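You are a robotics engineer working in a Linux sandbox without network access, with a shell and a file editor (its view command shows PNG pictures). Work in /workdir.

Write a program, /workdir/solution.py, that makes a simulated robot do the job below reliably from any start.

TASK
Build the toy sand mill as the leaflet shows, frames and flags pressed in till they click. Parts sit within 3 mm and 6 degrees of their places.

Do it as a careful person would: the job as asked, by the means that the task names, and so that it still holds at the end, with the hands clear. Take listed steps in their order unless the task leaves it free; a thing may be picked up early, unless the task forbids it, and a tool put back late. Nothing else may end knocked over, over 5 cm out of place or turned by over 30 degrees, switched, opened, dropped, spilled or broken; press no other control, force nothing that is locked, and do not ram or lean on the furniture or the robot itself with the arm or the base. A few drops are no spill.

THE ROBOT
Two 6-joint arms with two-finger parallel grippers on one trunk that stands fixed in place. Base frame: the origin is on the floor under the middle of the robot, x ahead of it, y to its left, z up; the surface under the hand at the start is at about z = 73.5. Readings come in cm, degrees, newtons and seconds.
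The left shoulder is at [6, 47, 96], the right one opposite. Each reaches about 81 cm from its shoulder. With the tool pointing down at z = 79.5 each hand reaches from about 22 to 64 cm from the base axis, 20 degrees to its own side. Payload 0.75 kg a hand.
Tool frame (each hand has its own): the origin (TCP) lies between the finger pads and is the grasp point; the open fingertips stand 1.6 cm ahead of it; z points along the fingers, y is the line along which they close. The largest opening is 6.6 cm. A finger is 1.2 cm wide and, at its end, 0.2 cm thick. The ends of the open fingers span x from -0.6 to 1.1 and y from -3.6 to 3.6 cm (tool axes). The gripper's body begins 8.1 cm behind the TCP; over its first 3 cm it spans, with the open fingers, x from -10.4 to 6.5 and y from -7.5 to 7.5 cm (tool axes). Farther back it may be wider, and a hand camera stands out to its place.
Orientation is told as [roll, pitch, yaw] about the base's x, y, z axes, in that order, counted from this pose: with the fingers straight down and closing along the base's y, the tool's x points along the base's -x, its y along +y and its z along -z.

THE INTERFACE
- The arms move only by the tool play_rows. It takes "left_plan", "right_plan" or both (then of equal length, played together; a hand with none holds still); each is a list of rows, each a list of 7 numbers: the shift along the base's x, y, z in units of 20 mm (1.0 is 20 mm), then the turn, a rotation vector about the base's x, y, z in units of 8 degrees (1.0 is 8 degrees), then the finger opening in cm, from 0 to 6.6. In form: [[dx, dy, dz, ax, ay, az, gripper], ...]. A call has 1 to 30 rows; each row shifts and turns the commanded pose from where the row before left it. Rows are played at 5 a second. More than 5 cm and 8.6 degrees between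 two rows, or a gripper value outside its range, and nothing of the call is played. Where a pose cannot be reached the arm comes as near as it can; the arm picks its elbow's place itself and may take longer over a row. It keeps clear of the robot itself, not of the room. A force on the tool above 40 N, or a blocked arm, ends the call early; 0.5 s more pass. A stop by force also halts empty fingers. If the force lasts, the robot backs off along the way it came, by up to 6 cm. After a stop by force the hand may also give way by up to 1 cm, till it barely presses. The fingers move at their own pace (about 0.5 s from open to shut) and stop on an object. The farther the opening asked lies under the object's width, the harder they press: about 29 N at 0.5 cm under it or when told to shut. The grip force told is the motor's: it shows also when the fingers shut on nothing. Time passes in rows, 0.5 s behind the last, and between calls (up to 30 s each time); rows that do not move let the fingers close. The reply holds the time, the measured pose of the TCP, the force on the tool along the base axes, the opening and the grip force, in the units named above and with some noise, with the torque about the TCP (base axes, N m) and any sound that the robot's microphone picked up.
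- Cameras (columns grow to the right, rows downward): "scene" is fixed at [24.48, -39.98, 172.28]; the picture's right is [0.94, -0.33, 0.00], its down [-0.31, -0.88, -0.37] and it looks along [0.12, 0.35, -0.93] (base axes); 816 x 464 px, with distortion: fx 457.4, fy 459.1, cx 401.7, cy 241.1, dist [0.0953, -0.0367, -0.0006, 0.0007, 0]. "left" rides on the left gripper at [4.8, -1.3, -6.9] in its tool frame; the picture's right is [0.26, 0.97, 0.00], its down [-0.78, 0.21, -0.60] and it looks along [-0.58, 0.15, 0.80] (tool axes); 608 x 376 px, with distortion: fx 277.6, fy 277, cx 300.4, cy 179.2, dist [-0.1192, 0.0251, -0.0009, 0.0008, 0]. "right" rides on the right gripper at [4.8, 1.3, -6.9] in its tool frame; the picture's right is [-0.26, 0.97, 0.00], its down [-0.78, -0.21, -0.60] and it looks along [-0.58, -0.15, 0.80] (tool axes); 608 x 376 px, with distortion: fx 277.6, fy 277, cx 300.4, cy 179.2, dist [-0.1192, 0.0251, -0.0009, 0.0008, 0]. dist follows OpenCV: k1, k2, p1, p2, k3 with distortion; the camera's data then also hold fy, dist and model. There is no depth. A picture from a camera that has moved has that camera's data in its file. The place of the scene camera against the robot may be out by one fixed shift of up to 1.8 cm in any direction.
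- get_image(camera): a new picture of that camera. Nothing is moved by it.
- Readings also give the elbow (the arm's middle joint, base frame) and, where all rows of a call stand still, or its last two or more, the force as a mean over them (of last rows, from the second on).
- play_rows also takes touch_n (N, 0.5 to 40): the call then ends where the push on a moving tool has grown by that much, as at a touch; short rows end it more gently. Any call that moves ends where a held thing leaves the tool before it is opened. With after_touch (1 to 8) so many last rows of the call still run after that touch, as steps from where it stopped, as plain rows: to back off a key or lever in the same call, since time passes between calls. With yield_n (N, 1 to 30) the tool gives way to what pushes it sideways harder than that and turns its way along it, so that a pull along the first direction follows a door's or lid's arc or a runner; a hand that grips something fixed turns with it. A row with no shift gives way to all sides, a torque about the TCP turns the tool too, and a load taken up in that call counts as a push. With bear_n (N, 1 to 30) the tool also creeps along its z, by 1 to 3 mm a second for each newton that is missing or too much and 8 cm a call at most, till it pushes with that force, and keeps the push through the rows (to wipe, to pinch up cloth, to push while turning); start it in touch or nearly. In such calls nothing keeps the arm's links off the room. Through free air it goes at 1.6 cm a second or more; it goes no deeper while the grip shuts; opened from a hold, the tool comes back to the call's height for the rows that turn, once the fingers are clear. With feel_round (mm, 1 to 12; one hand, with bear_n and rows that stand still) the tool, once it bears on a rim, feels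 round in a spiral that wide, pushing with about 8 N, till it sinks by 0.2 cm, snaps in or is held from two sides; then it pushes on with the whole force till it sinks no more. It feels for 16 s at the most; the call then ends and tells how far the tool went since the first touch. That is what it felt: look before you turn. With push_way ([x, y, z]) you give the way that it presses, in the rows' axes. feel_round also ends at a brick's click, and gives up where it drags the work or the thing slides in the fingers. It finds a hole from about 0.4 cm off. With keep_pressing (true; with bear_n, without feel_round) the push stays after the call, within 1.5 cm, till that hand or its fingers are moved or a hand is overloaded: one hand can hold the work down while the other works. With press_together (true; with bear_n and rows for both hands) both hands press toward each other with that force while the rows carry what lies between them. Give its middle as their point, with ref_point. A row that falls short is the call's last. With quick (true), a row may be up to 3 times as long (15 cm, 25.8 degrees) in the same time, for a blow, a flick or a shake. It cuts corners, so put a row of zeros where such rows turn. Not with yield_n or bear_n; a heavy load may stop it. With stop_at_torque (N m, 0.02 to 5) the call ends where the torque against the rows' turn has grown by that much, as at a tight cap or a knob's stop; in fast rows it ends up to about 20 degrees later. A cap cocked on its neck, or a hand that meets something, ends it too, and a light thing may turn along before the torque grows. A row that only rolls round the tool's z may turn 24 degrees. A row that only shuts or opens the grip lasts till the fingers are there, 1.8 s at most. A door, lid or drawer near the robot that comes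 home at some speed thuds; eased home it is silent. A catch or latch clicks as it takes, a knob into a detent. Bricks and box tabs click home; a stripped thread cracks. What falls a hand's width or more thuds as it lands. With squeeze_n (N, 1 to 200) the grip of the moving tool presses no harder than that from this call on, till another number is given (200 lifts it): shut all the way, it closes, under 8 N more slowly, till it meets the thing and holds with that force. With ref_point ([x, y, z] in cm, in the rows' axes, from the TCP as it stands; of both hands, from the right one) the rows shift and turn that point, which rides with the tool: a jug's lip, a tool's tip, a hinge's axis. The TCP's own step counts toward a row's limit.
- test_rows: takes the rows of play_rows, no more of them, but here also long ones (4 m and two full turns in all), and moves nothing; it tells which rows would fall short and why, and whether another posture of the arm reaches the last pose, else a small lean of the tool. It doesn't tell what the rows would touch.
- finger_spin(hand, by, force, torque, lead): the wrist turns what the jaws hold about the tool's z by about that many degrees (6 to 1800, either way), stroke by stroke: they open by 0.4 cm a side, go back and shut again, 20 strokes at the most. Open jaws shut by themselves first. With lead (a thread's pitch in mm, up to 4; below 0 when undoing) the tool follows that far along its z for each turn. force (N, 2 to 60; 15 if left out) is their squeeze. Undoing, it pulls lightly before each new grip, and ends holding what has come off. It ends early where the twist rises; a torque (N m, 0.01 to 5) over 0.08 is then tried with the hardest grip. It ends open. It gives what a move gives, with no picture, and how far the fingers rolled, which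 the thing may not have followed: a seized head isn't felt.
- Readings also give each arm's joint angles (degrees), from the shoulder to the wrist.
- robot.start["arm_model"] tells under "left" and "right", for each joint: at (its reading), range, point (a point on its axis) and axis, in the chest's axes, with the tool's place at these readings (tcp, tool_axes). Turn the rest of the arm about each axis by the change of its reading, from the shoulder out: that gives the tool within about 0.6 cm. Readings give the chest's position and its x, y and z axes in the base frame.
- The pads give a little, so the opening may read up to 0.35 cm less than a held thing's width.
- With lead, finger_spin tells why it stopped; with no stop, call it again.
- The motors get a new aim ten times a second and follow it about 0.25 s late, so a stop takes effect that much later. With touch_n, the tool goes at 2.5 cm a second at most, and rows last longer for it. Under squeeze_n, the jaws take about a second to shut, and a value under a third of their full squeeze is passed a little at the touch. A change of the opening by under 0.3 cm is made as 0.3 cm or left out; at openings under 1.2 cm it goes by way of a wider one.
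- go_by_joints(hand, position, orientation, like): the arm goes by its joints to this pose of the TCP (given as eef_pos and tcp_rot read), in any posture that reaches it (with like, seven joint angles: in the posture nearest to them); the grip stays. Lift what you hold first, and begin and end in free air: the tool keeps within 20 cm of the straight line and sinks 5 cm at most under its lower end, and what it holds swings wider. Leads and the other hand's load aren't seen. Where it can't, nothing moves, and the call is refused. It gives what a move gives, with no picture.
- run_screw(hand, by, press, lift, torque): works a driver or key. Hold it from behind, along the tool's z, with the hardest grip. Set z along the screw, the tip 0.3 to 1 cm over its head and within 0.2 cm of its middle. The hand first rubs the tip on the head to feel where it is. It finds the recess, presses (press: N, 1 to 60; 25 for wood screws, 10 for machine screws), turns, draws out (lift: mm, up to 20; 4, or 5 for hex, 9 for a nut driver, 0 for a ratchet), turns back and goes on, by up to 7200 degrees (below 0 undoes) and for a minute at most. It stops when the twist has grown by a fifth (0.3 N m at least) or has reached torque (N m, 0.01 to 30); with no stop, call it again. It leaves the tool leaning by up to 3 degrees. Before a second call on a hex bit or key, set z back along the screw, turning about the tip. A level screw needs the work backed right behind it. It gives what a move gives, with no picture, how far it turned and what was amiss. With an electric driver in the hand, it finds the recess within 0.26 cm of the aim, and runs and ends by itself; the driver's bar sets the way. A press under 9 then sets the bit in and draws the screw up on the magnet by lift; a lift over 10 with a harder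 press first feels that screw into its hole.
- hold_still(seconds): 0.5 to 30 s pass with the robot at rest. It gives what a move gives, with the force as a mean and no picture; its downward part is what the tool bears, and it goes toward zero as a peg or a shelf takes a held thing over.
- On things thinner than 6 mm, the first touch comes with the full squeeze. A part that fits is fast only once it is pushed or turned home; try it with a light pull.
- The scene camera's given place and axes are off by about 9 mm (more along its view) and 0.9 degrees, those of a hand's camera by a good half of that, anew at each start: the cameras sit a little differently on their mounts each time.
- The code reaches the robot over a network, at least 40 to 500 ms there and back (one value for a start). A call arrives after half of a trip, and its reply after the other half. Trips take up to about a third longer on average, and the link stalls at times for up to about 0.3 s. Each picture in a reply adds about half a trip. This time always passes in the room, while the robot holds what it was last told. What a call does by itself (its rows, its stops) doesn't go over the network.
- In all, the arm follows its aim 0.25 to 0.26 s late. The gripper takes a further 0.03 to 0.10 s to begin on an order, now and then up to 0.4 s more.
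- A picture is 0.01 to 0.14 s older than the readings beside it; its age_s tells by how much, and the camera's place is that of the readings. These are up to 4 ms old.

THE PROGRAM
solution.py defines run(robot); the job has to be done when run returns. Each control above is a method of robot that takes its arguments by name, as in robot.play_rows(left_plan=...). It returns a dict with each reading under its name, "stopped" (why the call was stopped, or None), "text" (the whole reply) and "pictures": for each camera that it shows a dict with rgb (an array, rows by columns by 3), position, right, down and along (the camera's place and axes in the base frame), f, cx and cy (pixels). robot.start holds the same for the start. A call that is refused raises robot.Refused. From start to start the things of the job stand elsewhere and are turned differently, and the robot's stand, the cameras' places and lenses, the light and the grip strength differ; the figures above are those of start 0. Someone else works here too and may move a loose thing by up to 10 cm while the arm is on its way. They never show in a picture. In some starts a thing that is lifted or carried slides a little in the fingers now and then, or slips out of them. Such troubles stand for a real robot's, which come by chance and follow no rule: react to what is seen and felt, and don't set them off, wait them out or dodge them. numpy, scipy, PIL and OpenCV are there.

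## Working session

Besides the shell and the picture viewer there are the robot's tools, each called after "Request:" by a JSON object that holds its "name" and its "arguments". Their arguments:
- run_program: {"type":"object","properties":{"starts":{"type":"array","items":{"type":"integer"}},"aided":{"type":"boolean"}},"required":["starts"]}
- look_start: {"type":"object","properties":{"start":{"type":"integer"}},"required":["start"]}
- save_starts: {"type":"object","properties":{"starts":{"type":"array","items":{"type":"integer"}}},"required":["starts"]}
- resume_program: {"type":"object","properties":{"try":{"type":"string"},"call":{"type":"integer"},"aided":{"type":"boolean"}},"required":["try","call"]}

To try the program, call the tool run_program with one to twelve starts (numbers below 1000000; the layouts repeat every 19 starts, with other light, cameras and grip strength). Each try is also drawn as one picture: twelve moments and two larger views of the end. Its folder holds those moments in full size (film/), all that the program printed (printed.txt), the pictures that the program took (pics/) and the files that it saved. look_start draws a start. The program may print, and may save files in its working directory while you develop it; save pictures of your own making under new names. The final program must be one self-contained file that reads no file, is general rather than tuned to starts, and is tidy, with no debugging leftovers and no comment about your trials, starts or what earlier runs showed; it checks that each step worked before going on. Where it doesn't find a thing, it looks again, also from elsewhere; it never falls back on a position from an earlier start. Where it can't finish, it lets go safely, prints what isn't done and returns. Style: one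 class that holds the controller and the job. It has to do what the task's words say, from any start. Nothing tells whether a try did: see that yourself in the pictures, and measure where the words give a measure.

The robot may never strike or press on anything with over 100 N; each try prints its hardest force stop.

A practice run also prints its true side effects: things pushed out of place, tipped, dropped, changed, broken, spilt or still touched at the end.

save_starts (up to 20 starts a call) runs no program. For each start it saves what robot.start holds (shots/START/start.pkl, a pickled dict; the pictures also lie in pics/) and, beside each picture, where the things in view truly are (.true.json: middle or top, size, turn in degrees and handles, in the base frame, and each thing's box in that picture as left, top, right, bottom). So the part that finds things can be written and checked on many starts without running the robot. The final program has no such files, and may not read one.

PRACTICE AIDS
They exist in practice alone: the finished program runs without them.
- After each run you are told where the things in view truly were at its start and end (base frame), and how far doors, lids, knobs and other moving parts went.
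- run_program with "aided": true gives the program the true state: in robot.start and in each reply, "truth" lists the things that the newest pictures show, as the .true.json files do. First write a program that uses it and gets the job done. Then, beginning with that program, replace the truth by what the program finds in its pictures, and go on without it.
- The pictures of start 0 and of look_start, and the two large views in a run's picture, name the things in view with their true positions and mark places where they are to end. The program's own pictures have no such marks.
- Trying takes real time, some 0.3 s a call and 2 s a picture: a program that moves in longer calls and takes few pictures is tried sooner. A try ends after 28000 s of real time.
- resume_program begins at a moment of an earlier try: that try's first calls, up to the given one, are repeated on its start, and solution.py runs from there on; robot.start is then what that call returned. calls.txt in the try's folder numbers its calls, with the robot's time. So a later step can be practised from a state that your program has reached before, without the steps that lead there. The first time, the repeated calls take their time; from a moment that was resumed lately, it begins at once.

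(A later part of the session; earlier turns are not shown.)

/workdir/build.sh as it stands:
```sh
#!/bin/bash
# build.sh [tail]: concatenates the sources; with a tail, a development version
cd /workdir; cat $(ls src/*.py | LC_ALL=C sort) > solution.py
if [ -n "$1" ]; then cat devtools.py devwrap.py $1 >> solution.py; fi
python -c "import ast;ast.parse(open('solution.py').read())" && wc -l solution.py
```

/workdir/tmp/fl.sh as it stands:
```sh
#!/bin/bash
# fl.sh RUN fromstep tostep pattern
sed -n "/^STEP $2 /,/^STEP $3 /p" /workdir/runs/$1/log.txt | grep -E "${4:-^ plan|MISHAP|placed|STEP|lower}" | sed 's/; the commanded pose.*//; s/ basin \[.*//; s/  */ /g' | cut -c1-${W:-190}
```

Request:
{"name": "run_program", "arguments": {"starts": [220,221,222,223,224,225], "aided": true}}

```text
start 220: the program ran to its end; ended at 1364 s after 746 calls; force stops 0; side effects: none; picture: runs/035_start220/film.png
truly, at the start (base frame, cm): blue mill basin middle [54.2, 5.7, 74.3], turned -84.0 degrees; pink catch cup middle [45.5, 24.9, 75.3], turned 92.0 degrees; large yellow wheel middle [34.6, -17.7, 78.1], turned -90.0 degrees; green mill deck middle [33.5, 33.6, 75.0], turned -92.0 degrees; small purple wheel middle [44.1, -17.7, 77.4], turned -90.0 degrees; white mill deck middle [42.4, 40.8, 74.9], turned 110.0 degrees; red mill funnel middle [39.7, -31.4, 76.9], turned -95.0 degrees; yellow mill sieve middle [53.0, -38.6, 74.8], turned -74.0 degrees; tall red frame middle [52.7, 37.1, 79.6], turned -92.0 degrees; tall red frame middle [52.3, 25.5, 79.6], turned -92.0 degrees; short orange frame middle [52.5, 31.3, 78.5], turned -92.0 degrees; short orange frame middle [52.0, 19.7, 78.5], turned -92.0 degrees; green flag middle [57.6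, -25.7, 74.8], turned -6.0 degrees; green flag middle [46.6, -30.6, 74.8], turned 5.0 degrees; frame board middle [43.4, 28.7, 74.5], turned -92.0 degrees; sand mill leaflet middle [73.4, 13.0, 86.8], turned -91.0 degrees
truly, at the end (base frame, cm): blue mill basin middle [35.1, 1.1, 74.3], turned -46.0 degrees; pink catch cup middle [35.1, 1.0, 74.8], turned 47.0 degrees; large yellow wheel middle [35.2, 1.0, 79.3], turned -46.0 degrees; green mill deck middle [35.2, 1.1, 83.7], turned 134.0 degrees; small purple wheel middle [35.2, 1.1, 87.2], turned -46.0 degrees; white mill deck middle [35.2, 1.1, 90.7], turned 133.0 degrees; red mill funnel middle [35.2, 1.0, 92.8], turned 180.0 degrees; yellow mill sieve middle [35.3, 1.0, 96.0], turned 74.0 degrees; tall red frame middle [32.2, 4.1, 79.1], turned -45.0 degrees; tall red frame middle [38.1, -1.9, 79.1], turned -46.0 degrees; short orange frame middle [32.3, 4.1, 87.2], turned -46.0 degrees; short orange frame middle [38.1, -2.0, 87.2], turned -46.0 degrees; green flag middle [33.0, 3.4, 94.7], turned -48.0 degrees; green flag middle [38.8, -2.7, 94.7], turned -47.0 degrees; frame board middle [43.4, 28.7, 74.5], turned -92.0 degrees; wheel board middle [44.0, -22.5, 76.0], turned -90.0 degrees
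[746 t1364 cpu160] 4:the green deck is no longer where it was; FLIPPED

start 221: the program ran to its end; ended at 1197 s after 705 calls; force stops 0; side effects: none; picture: runs/035_start221/film.png
truly, at the start (base frame, cm): blue mill basin middle [49.5, 1.1, 74.3], turned 177.0 degrees; pink catch cup middle [35.7, 15.9, 75.3], turned -18.0 degrees; large yellow wheel middle [29.6, -22.7, 78.1], turned -90.0 degrees; green mill deck middle [27.2, 29.3, 75.0], turned -83.0 degrees; small purple wheel middle [39.1, -22.7, 77.4], turned -90.0 degrees; white mill deck middle [37.2, 28.2, 75.0], turned -89.0 degrees; red mill funnel middle [36.8, -43.3, 76.0], turned -91.0 degrees; yellow mill sieve middle [40.0, -34.5, 75.7], turned -90.0 degrees; tall red frame middle [47.1, 32.7, 79.6], turned -89.0 degrees; tall red frame middle [47.4, 21.1, 79.6], turned -89.0 degrees; short orange frame middle [47.2, 26.9, 78.5], turned -89.0 degrees; short orange frame middle [47.5, 15.3, 78.5], turned -89.0 degrees; green flag middle [55.4, -39.2, 73.9], turned 175.0 degrees; green flag middle [44.0, -38.3, 74.6], turned -11.0 degrees; wheel board middle [39.0, -27.5, 76.0], turned -90.0 degrees; frame board middle [38.3, 23.8, 74.5], turned -89.0 degrees
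truly, at the end (base frame, cm): blue mill basin middle [35.3, -4.0, 74.3], turned -47.0 degrees; pink catch cup middle [35.2, -4.1, 74.8], turned -56.0 degrees; large yellow wheel middle [35.4, -4.0, 79.3], turned -48.0 degrees; green mill deck middle [35.3, -4.0, 83.7], turned 133.0 degrees; small purple wheel middle [35.3, -4.0, 87.2], turned -48.0 degrees; white mill deck middle [35.3, -4.0, 90.7], turned 132.0 degrees; red mill funnel middle [35.3, -4.0, 92.8], turned -169.0 degrees; yellow mill sieve middle [35.2, -4.0, 96.0], turned -17.0 degrees; tall red frame middle [38.2, -7.1, 79.1], turned -47.0 degrees; tall red frame middle [32.5, -0.9, 79.1], turned -47.0 degrees; short orange frame middle [32.5, -0.9, 87.2], turned -47.0 degrees; short orange frame middle [38.2, -7.1, 87.2], turned -48.0 degrees; green flag middle [33.2, -1.6, 94.7], turned -49.0 degrees; green flag middle [38.8, -7.9, 94.7], turned -48.0 degrees; wheel board middle [39.0, -27.5, 76.0], turned -90.0 degrees; frame board middle [38.3, 23.7, 74.5], turned -89.0 degrees
[705 t1197 cpu168] FLIPPED

start 222: the program ran to its end; ended at 1245 s after 764 calls; force stops 0; side effects: none; picture: runs/035_start222/film.png
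truly, at the start (base frame, cm): blue mill basin middle [51.9, 4.2, 74.3], turned -86.0 degrees; pink catch cup middle [30.5, 23.0, 75.3], turned 47.0 degrees; large yellow wheel middle [34.6, -17.7, 78.1], turned -90.0 degrees; green mill deck middle [32.4, 39.3, 75.0], turned -80.0 degrees; small purple wheel middle [44.1, -17.7, 77.4], turned -90.0 degrees; white mill deck middle [43.4, 29.1, 75.0], turned -17.0 degrees; red mill funnel middle [53.2, -37.5, 76.0], turned 33.0 degrees; yellow mill sieve middle [38.3, -38.8, 74.8], turned 116.0 degrees; tall red frame middle [53.0, 37.2, 79.6], turned -90.0 degrees; tall red frame middle [53.0, 25.6, 79.6], turned -90.0 degrees; short orange frame middle [53.0, 31.4, 78.5], turned -90.0 degrees; short orange frame middle [53.0, 19.8, 78.5], turned -90.0 degrees; green flag middle [58.7, -14.4, 74.5], turned 114.0 degrees; green flag middle [42.6, -28.0, 74.8], turned -41.0 degrees; wheel board middle [44.0, -22.5, 76.0], turned -90.0 degrees; frame board middle [44.0, 28.5, 74.5], turned -90.0 degrees
truly, at the end (base frame, cm): blue mill basin middle [35.6, 1.6, 74.3], turned -48.0 degrees; pink catch cup middle [35.7, 1.6, 74.8], turned 59.0 degrees; large yellow wheel middle [35.8, 1.6, 79.3], turned -49.0 degrees; green mill deck middle [35.7, 1.7, 83.7], turned 132.0 degrees; small purple wheel middle [35.8, 1.6, 87.2], turned -49.0 degrees; white mill deck middle [35.7, 1.8, 90.7], turned -48.0 degrees; red mill funnel middle [35.7, 1.7, 92.8], turned -179.0 degrees; yellow mill sieve middle [35.7, 1.7, 96.0], turned -106.0 degrees; tall red frame middle [38.4, -1.5, 79.1], turned -49.0 degrees; tall red frame middle [32.8, 4.8, 79.1], turned -48.0 degrees; short orange frame middle [38.5, -1.4, 87.2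], turned -48.0 degrees; short orange frame middle [32.9, 4.8, 87.2], turned -48.0 degrees; green flag middle [33.5, 4.2, 94.7], turned -49.0 degrees; green flag middle [39.1, -2.1, 94.7], turned -49.0 degrees; frame board middle [44.1, 28.5, 74.5], turned -90.0 degrees; wheel board middle [44.0, -22.5, 76.0], turned -90.0 degrees
[764 t1245 cpu151] FLIPPED; 4:the left arm stopped short: out of reach; 4:miss; 8:miss

start 223: the program ran to its end; ended at 1036 s after 748 calls; force stops 0; side effects: none; picture: runs/035_start223/film.png
truly, at the start (base frame, cm): blue mill basin middle [54.8, -2.2, 74.3], turned 158.0 degrees; pink catch cup middle [44.2, 12.3, 75.3], turned -45.0 degrees; large yellow wheel middle [31.9, -26.4, 78.1], turned -79.0 degrees; green mill deck middle [37.4, 28.0, 75.0], turned -94.0 degrees; small purple wheel middle [41.3, -24.5, 77.4], turned -79.0 degrees; white mill deck middle [49.8, 40.6, 74.1], turned 167.0 degrees; red mill funnel middle [36.2, -46.2, 75.4], turned 21.0 degrees; yellow mill sieve middle [50.3, -41.3, 75.3], turned -180.0 degrees; tall red frame middle [53.0, 32.2, 79.6], turned -90.0 degrees; tall red frame middle [53.0, 20.6, 79.6], turned -90.0 degrees; short orange frame middle [53.0, 26.4, 78.5], turned -90.0 degrees; short orange frame middle [53.0, 14.8, 78.5], turned -90.0 degrees; green flag middle [64.7, -21.9, 73.9], turned -88.0 degrees; green flag middle [41.5, -33.3, 74.8], turned -86.0 degrees; wheel board middle [42.1, -29.2, 76.0], turned -79.0 degrees; frame board middle [44.0, 23.5, 74.5], turned -90.0 degrees
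truly, at the end (base frame, cm): blue mill basin middle [35.5, -3.6, 74.3], turned -46.0 degrees; pink catch cup middle [35.4, -3.5, 74.8], turned -58.0 degrees; large yellow wheel middle [35.5, -3.6, 79.3], turned -46.0 degrees; green mill deck middle [35.4, -3.6, 83.7], turned -47.0 degrees; small purple wheel middle [35.5, -3.5, 87.2], turned -47.0 degrees; white mill deck middle [35.4, -3.5, 90.7], turned 133.0 degrees; red mill funnel middle [35.5, -3.5, 92.8], turned -40.0 degrees; yellow mill sieve middle [35.5, -3.5, 96.0], turned -26.0 degrees; tall red frame middle [38.4, -6.6, 79.1], turned -46.0 degrees; tall red frame middle [32.5, -0.6, 79.1], turned -46.0 degrees; short orange frame middle [38.3, -6.6, 87.2], turned -47.0 degrees; short orange frame middle [32.6, -0.5, 87.2], turned -47.0 degrees; green flag middle [33.2, -1.2, 94.7], turned -47.0 degrees; green flag middle [38.9, -7.4, 94.7], turned -48.0 degrees; wheel board middle [42.1, -29.2, 76.0], turned -79.0 degrees; frame board middle [44.0, 23.5, 74.5], turned -90.0 degrees
[748 t1036 cpu164] FLIPPED; 9:miss

start 224: the program ran to its end; ended at 968 s after 706 calls; force stops 0; side effects: none; picture: runs/035_start224/film.png
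truly, at the start (base frame, cm): blue mill basin middle [44.9, -0.9, 74.3], turned 116.0 degrees; pink catch cup middle [38.5, 14.5, 75.3], turned -88.0 degrees; large yellow wheel middle [34.6, -22.7, 78.1], turned -90.0 degrees; green mill deck middle [39.3, 34.7, 75.0], turned -65.0 degrees; small purple wheel middle [44.1, -22.7, 77.4], turned -90.0 degrees; white mill deck middle [54.3, 39.9, 74.1], turned -5.0 degrees; red mill funnel middle [35.5, -34.5, 77.2], turned -90.0 degrees; yellow mill sieve middle [36.5, -44.0, 74.8], turned -40.0 degrees; tall red frame middle [53.0, 32.2, 79.6], turned -90.0 degrees; tall red frame middle [53.0, 20.6, 79.6], turned -90.0 degrees; short orange frame middle [53.0, 26.4, 78.5], turned -90.0 degrees; short orange frame middle [53.0, 14.8, 78.5], turned -90.0 degrees; green flag middle [62.9, -25.0, 73.9], turned 33.0 degrees; green flag middle [45.3, -35.2, 74.8], turned -112.0 degrees; wheel board middle [44.0, -27.5, 76.0], turned -90.0 degrees; frame board middle [44.0, 23.5, 74.5], turned -90.0 degrees
truly, at the end (base frame, cm): blue mill basin middle [34.2, -4.0, 74.3], turned -46.0 degrees; pink catch cup middle [34.2, -4.1, 74.8], turned -90.0 degrees; large yellow wheel middle [34.1, -3.9, 79.3], turned -46.0 degrees; green mill deck middle [34.2, -4.0, 83.7], turned 134.0 degrees; small purple wheel middle [34.1, -3.9, 87.2], turned -46.0 degrees; white mill deck middle [34.2, -4.0, 90.7], turned -46.0 degrees; red mill funnel middle [34.2, -3.9, 92.8], turned -12.0 degrees; yellow mill sieve middle [34.2, -4.0, 96.0], turned 50.0 degrees; tall red frame middle [37.1, -7.1, 79.1], turned -46.0 degrees; tall red frame middle [31.2, -1.0, 79.1], turned -46.0 degrees; short orange frame middle [37.1, -7.0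, 87.2], turned -46.0 degrees; short orange frame middle [31.3, -1.0, 87.2], turned -46.0 degrees; green flag middle [31.9, -1.7, 94.7], turned -46.0 degrees; green flag middle [37.8, -7.7, 94.7], turned -46.0 degrees; wheel board middle [44.0, -27.5, 76.0], turned -90.0 degrees; frame board middle [44.0, 23.5, 74.5], turned -90.0 degrees
[706 t968 cpu154] 0:the basin is no longer where it was; 4:miss; FLIPPED

start 225: the program ran to its end; ended at 1213 s after 762 calls; force stops 0; side effects: none; picture: runs/035_start225/film.png
truly, at the start (base frame, cm): blue mill basin middle [47.0, -2.7, 74.3], turned 145.0 degrees; pink catch cup middle [37.4, 14.7, 75.3], turned 145.0 degrees; large yellow wheel middle [35.5, -22.6, 78.1], turned -89.0 degrees; green mill deck middle [34.0, 38.8, 74.8], turned -68.0 degrees; small purple wheel middle [45.0, -22.4, 77.4], turned -89.0 degrees; white mill deck middle [45.2, 32.4, 75.0], turned 105.0 degrees; red mill funnel middle [37.0, -38.7, 76.9], turned -173.0 degrees; yellow mill sieve middle [50.1, -44.0, 74.8], turned -100.0 degrees; tall red frame middle [52.9, 32.9, 79.6], turned -93.0 degrees; tall red frame middle [52.3, 21.3, 79.6], turned -93.0 degrees; short orange frame middle [52.6, 27.1, 78.5], turned -93.0 degrees; short orange frame middle [52.1, 15.5, 78.5], turned -93.0 degrees; green flag middle [62.1, -38.9, 73.9], turned 176.0 degrees; green flag middle [46.4, -31.5, 74.8], turned -117.0 degrees; wheel board middle [45.1, -27.2, 76.0], turned -89.0 degrees; frame board middle [43.5, 24.7, 74.5], turned -93.0 degrees
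truly, at the end (base frame, cm): blue mill basin middle [35.0, -4.7, 74.3], turned -48.0 degrees; pink catch cup middle [35.0, -4.8, 74.8], turned 96.0 degrees; large yellow wheel middle [35.0, -4.8, 79.3], turned -48.0 degrees; green mill deck middle [35.0, -4.7, 83.7], turned 132.0 degrees; small purple wheel middle [35.0, -4.6, 87.2], turned -49.0 degrees; white mill deck middle [35.0, -4.7, 90.7], turned -48.0 degrees; red mill funnel middle [35.0, -4.7, 92.8], turned -98.0 degrees; yellow mill sieve middle [35.0, -4.7, 96.0], turned -98.0 degrees; tall red frame middle [37.8, -7.8, 79.1], turned -48.0 degrees; tall red frame middle [32.1, -1.6, 79.1], turned -48.0 degrees; short orange frame middle [32.2, -1.5, 87.2], turned -48.0 degrees; short orange frame middle [37.8, -7.8, 87.2], turned -48.0 degrees; green flag middle [32.9, -2.3, 94.7], turned -48.0 degrees; green flag middle [38.5, -8.6, 94.7], turned -49.0 degrees; wheel board middle [45.0, -27.3, 76.0], turned -89.0 degrees; frame board middle [43.4, 24.7, 74.5], turned -93.0 degrees
[762 t1213 cpu182] FLIPPED
```

```bash
cd /workdir && for n in 220 221 222 223 224 225; do echo "== $n"; sed -n '/^FLIPPED/,/^STEP/p' runs/035_start$n/log.txt | grep -E "^ plan|placed|MISHAP" | sed 's/ basin \[.*//; s/  */ /g; s/\[[0-9]* t[0-9]* cpu[0-9]*\]//' | cut -c1-150; done; sed -n '/^FLIPPED/,/^STEP/p' runs/035_start222/log.txt | grep -B8 "MISHAP" | sed 's/  */ /g' | cut -c1-260
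```

```text
== 220
== 221
== 222
== 223
== 224
== 225
```

```bash
cd /workdir && for n in 220 221 222 223 224 225; do echo "== $n"; k=$((4+4*(n%2))); W=150 tmp/fl.sh 035_start$n $k $((k+1)) '^ plan|placed|MISHAP' | sed 's/\[[0-9]* t[0-9]* cpu[0-9]*\]//; s/\] \[.*\] TRUE/] TRUE/'; done; sed -n '/^STEP 4/,/^STEP 5/p' runs/035_start222/log.txt | grep -v "fit#" | grep -B8 -A3 "MISHAP" | sed 's/  */ /g' | cut -c1-330
```

```text
== 220
 plan  green deck [43.28 28.42 75.05] left [42.3 28.7 75.8] yaw165 tilt-45 roll-0 w 5.2 via [38.89 24.58 80. ] [-34.8 84. 35.4]
 placed  green deck [0.15 0.25] TRUE [-13.72 24.89 3.7 ] y-149 t180
 plan  green deck [39.39 25.05 80.13] left [40.3 25.9 80.4] yaw45 tilt-54 roll0 w 5.2 direct
 placed  green deck [0.07 0.58] TRUE [ 0.07 -0.07 10.2 ] y-179 t0
== 221
 plan  white deck [31.03 18.07 75.11] left [31.6 18.4 76.2] yaw-150 tilt45 roll-0 w 5.2 via [32.58 18.58 80. ] [-34.8 84. 35.4]
 placed  white deck [0.18 0.27] TRUE [-18.69 12.37 3.6 ] y77 t180
 plan  white deck [33.06 19.02 80.18] left [33.9 19.9 80.5] yaw45 tilt-54 roll-0 w 5.2 direct
 placed  white deck [0.08 0.3 ] TRUE [ 0.14 0. 17.2 ] y-180 t0
== 222
 plan  green deck [35.35 23.15 75.07] left [34.4 23.4 75.8] yaw165 tilt-44 roll-0 w 5.2 via [37.78 45.58 79.1 ] [-34.8 84. 35.4]
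MISHAP  the left arm stopped short: out of reach
 plan  green deck [35.43 23.06 74.96] left [36. 22.9 76.3] yaw165 tilt44 roll-0 w 5.2 via [37.78 45.58 79.1 ] [-34.8 84. 35.4]
 placed  green deck [0.21 0.48] TRUE [-15.93 14.88 4.1 ] y33 t180
 plan  green deck [38.23 46.05 79.31] left [39.1 46.9 79.5] yaw45 tilt-54 roll0 w 5.2 direct
 placed  green deck [0.12 0.52] TRUE [ 0.07 0.07 10.2 ] y-180 t0
== 223
 plan  white deck [39.49 20.89 74.85] left [39.9 20.1 75.9] yaw-60 tilt-35 roll-0 w 5.2 via [38.79 20.58 80. ] [-34.8 84. 35.4]
 placed  white deck [0.11 0.38] TRUE [-14.71 20.04 4. ] y-14 t180
 plan  white deck [39.22 20.95 80.11] left [40.1 21.8 80.4] yaw45 tilt-54 roll-0 w 5.2 direct
 placed  white deck [0.12 0.35] TRUE [-0.14 -0. 17.2 ] y179 t0
== 224
 plan  green deck [39.33 41.04 74.66] left [39.8 40.2 75.4] yaw-61 tilt-41 roll-2 w 5.2 via [38.84 40.58 79.1 ] [-34.8 84. 35.4]
 placed  green deck [0.18 0.41] TRUE [-29.04 34.71 3.4 ] y-15 t176
 plan  green deck [39.33 41.08 79.25] left [40.2 42. 79.6] yaw45 tilt-54 roll-0 w 5.2 direct
 placed  green deck [0.04 0.36] TRUE [-0.07 0.07 10.2 ] y-180 t0
== 225
 plan  white deck [39.22 22. 75.1 ] left [38.7 21.1 75.8] yaw-118 tilt-45 roll-0 w 5.2 via [38.6 21.58 80. ] [-34.8 84. 35.4]
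 placed  white deck [0.13 0.57] TRUE [-16.45 21.22 3.9 ] y109 t180
 plan  white deck [39.03 22.09 80.11] left [39.9 23. 80.5] yaw45 tilt-54 roll-1 w 5.2 direct
 placed  white deck [0.09 0.48] TRUE [ 0. 0. 17.2] y-1 t0
 travel [262 t448 cpu83] l [25.3 27.8 97.6] yaw-39 tilt-0 roll0 q [ 45. -14. 121. 0. 72. 5.] err 0.1 0.3
 route not clear l [27.4 15.2 97.6] yaw31 tilt-0 roll0
 travel [265 t456 cpu83] l [27.4 15.2 97.6] yaw31 tilt-0 roll0 q [56. 6. 98. -0. 75. 87.] err 0.1 0.2
 search green deck ('m0.91 d0.36', array([35.32, 22.98, 74.87]), 0)
 travel [267 t460 cpu85] l [30.8 25.3 86.5] yaw-39 tilt-0 roll0 q [ 41. 6. 122. 0. 52. 2.] err 0.2 0.4
 plan [268 t460 cpu88] green deck [35.35 23.15 75.07] left [34.4 23.4 75.8] yaw165 tilt-44 roll-0 w 5.2 via [37.78 45.58 79.1 ] [-34.8 84. 35.4]
 travel [269 t469 cpu88] l [39.9 25.5 86.7] yaw-165 tilt-0 roll0 q [ 32. 18. 105. 0. 57. -132.] err 0.1 0.3
 !! [271 t472 cpu89] ["left hand out of reach, approached as far as the arm can: row 11 (row 11: the arm would meet the robot's body; short by 3.3 cm and 7.0 degrees)"]
MISHAP [272 t474 cpu89] the left arm stopped short: out of reach
 plan [272 t474 cpu92] green deck [35.43 23.06 74.96] left [36. 22.9 76.3] yaw165 tilt44 roll-0 w 5.2 via [37.78 45.58 79.1 ] [-34.8 84. 35.4]
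 travel [274 t481 cpu92] l [39.9 25.4 86.6] yaw-165 tilt-0 roll0 q [ 32. 18. 104. 0. 57. -132.] err 0.4 0.6
 travel [276 t484 cpu92] l [37.6 22.4 80.3] yaw165 tilt44 roll-0 q [ 32. 51. 69. 12. 101. -164.] err 0.2 0.6
```

```bash
cd /workdir && ./build.sh && cp solution.py tmp/final_v12.py && rm -rf tmp/src_v12 && cp -r src tmp/src_v12 && awk 'length>120{print FILENAME": "FNR}' solution.py; python tmp/names.py 2>&1 | tail -8; python -m pyflakes solution.py 2>&1 | head; grep -nE "open\(|pickle|truth|print\(" solution.py; grep -c "^class " solution.py; sed -n 1,32p solution.py; for r in 019_start21 025_start73 027_start103; do grep -E "^STEP|^BASIN|^MISHAP.*(held thing left|slipped out)" runs/$r/log.txt | grep -B1 MISHAP | cut -c1-110; done
```

```text
2041 solution.py
unused local tree stopovers
unused local yaws stopovers
unused local spot stopovers
unused local shift spot
unused local nearest set_basin
unused globals {'run'}
MillBuilder unused methods {'__init__'}
attrs {'robot', 'mishaps', 'boards', 'reply', 'snaps', 'pops', 'things', 'bad_poses', 'arms', 'basin'}
python3.13: No module named pyflakes
1987:        print(f"Trying again: {mishap}.")
2030:            print(f"Stopped: {why}.  Not in place: {', '.join(left)}.")
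2032:            print("Not done: a frame or a flag has popped loose again.")
1
"""Builds the toy sand mill with two arms, guided by the hand cameras.

Every part has a small mesh.  The meshes are fitted to the edges in the pictures, which tells
where a part lies against the fingers and where a held part hangs against the mill.
Lengths are in cm, angles in degrees, poses are 4 x 4 matrices.
"""
from contextlib import suppress
from copy import copy
from functools import lru_cache
from itertools import product
from types import SimpleNamespace

import cv2
import numpy as np
from scipy.optimize import least_squares, lsq_linear
from scipy.spatial import cKDTree
from scipy.spatial.distance import cdist
from scipy.spatial.transform import Rotation

# ------------------------------------------------------------------------------------- poses

X, Y, Z = np.eye(3)
norm = np.linalg.norm


def unit(v):
    return v / np.maximum(norm(v, axis=-1, keepdims=True), 1e-12)


def turn(vector):
    """Rotation matrix of a rotation vector."""
    return cv2.Rodrigues(np.radians(np.asarray(vector, float)))[0]
STEP 10 flag [564 t932 cpu281]
MISHAP [662 t1093 cpu317] the right arm stopped short: stopped in row 3 (right hand): the held thing left the 
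STEP 8 white deck [411 t658 cpu139]
MISHAP [427 t687 cpu142] the left arm stopped short: stopped in row 6 (left hand): the held thing left the too
STEP 8 white deck [360 t670 cpu113]
MISHAP [386 t730 cpu125] the left arm stopped short: stopped in row 5 (left hand): the held thing left the too
```

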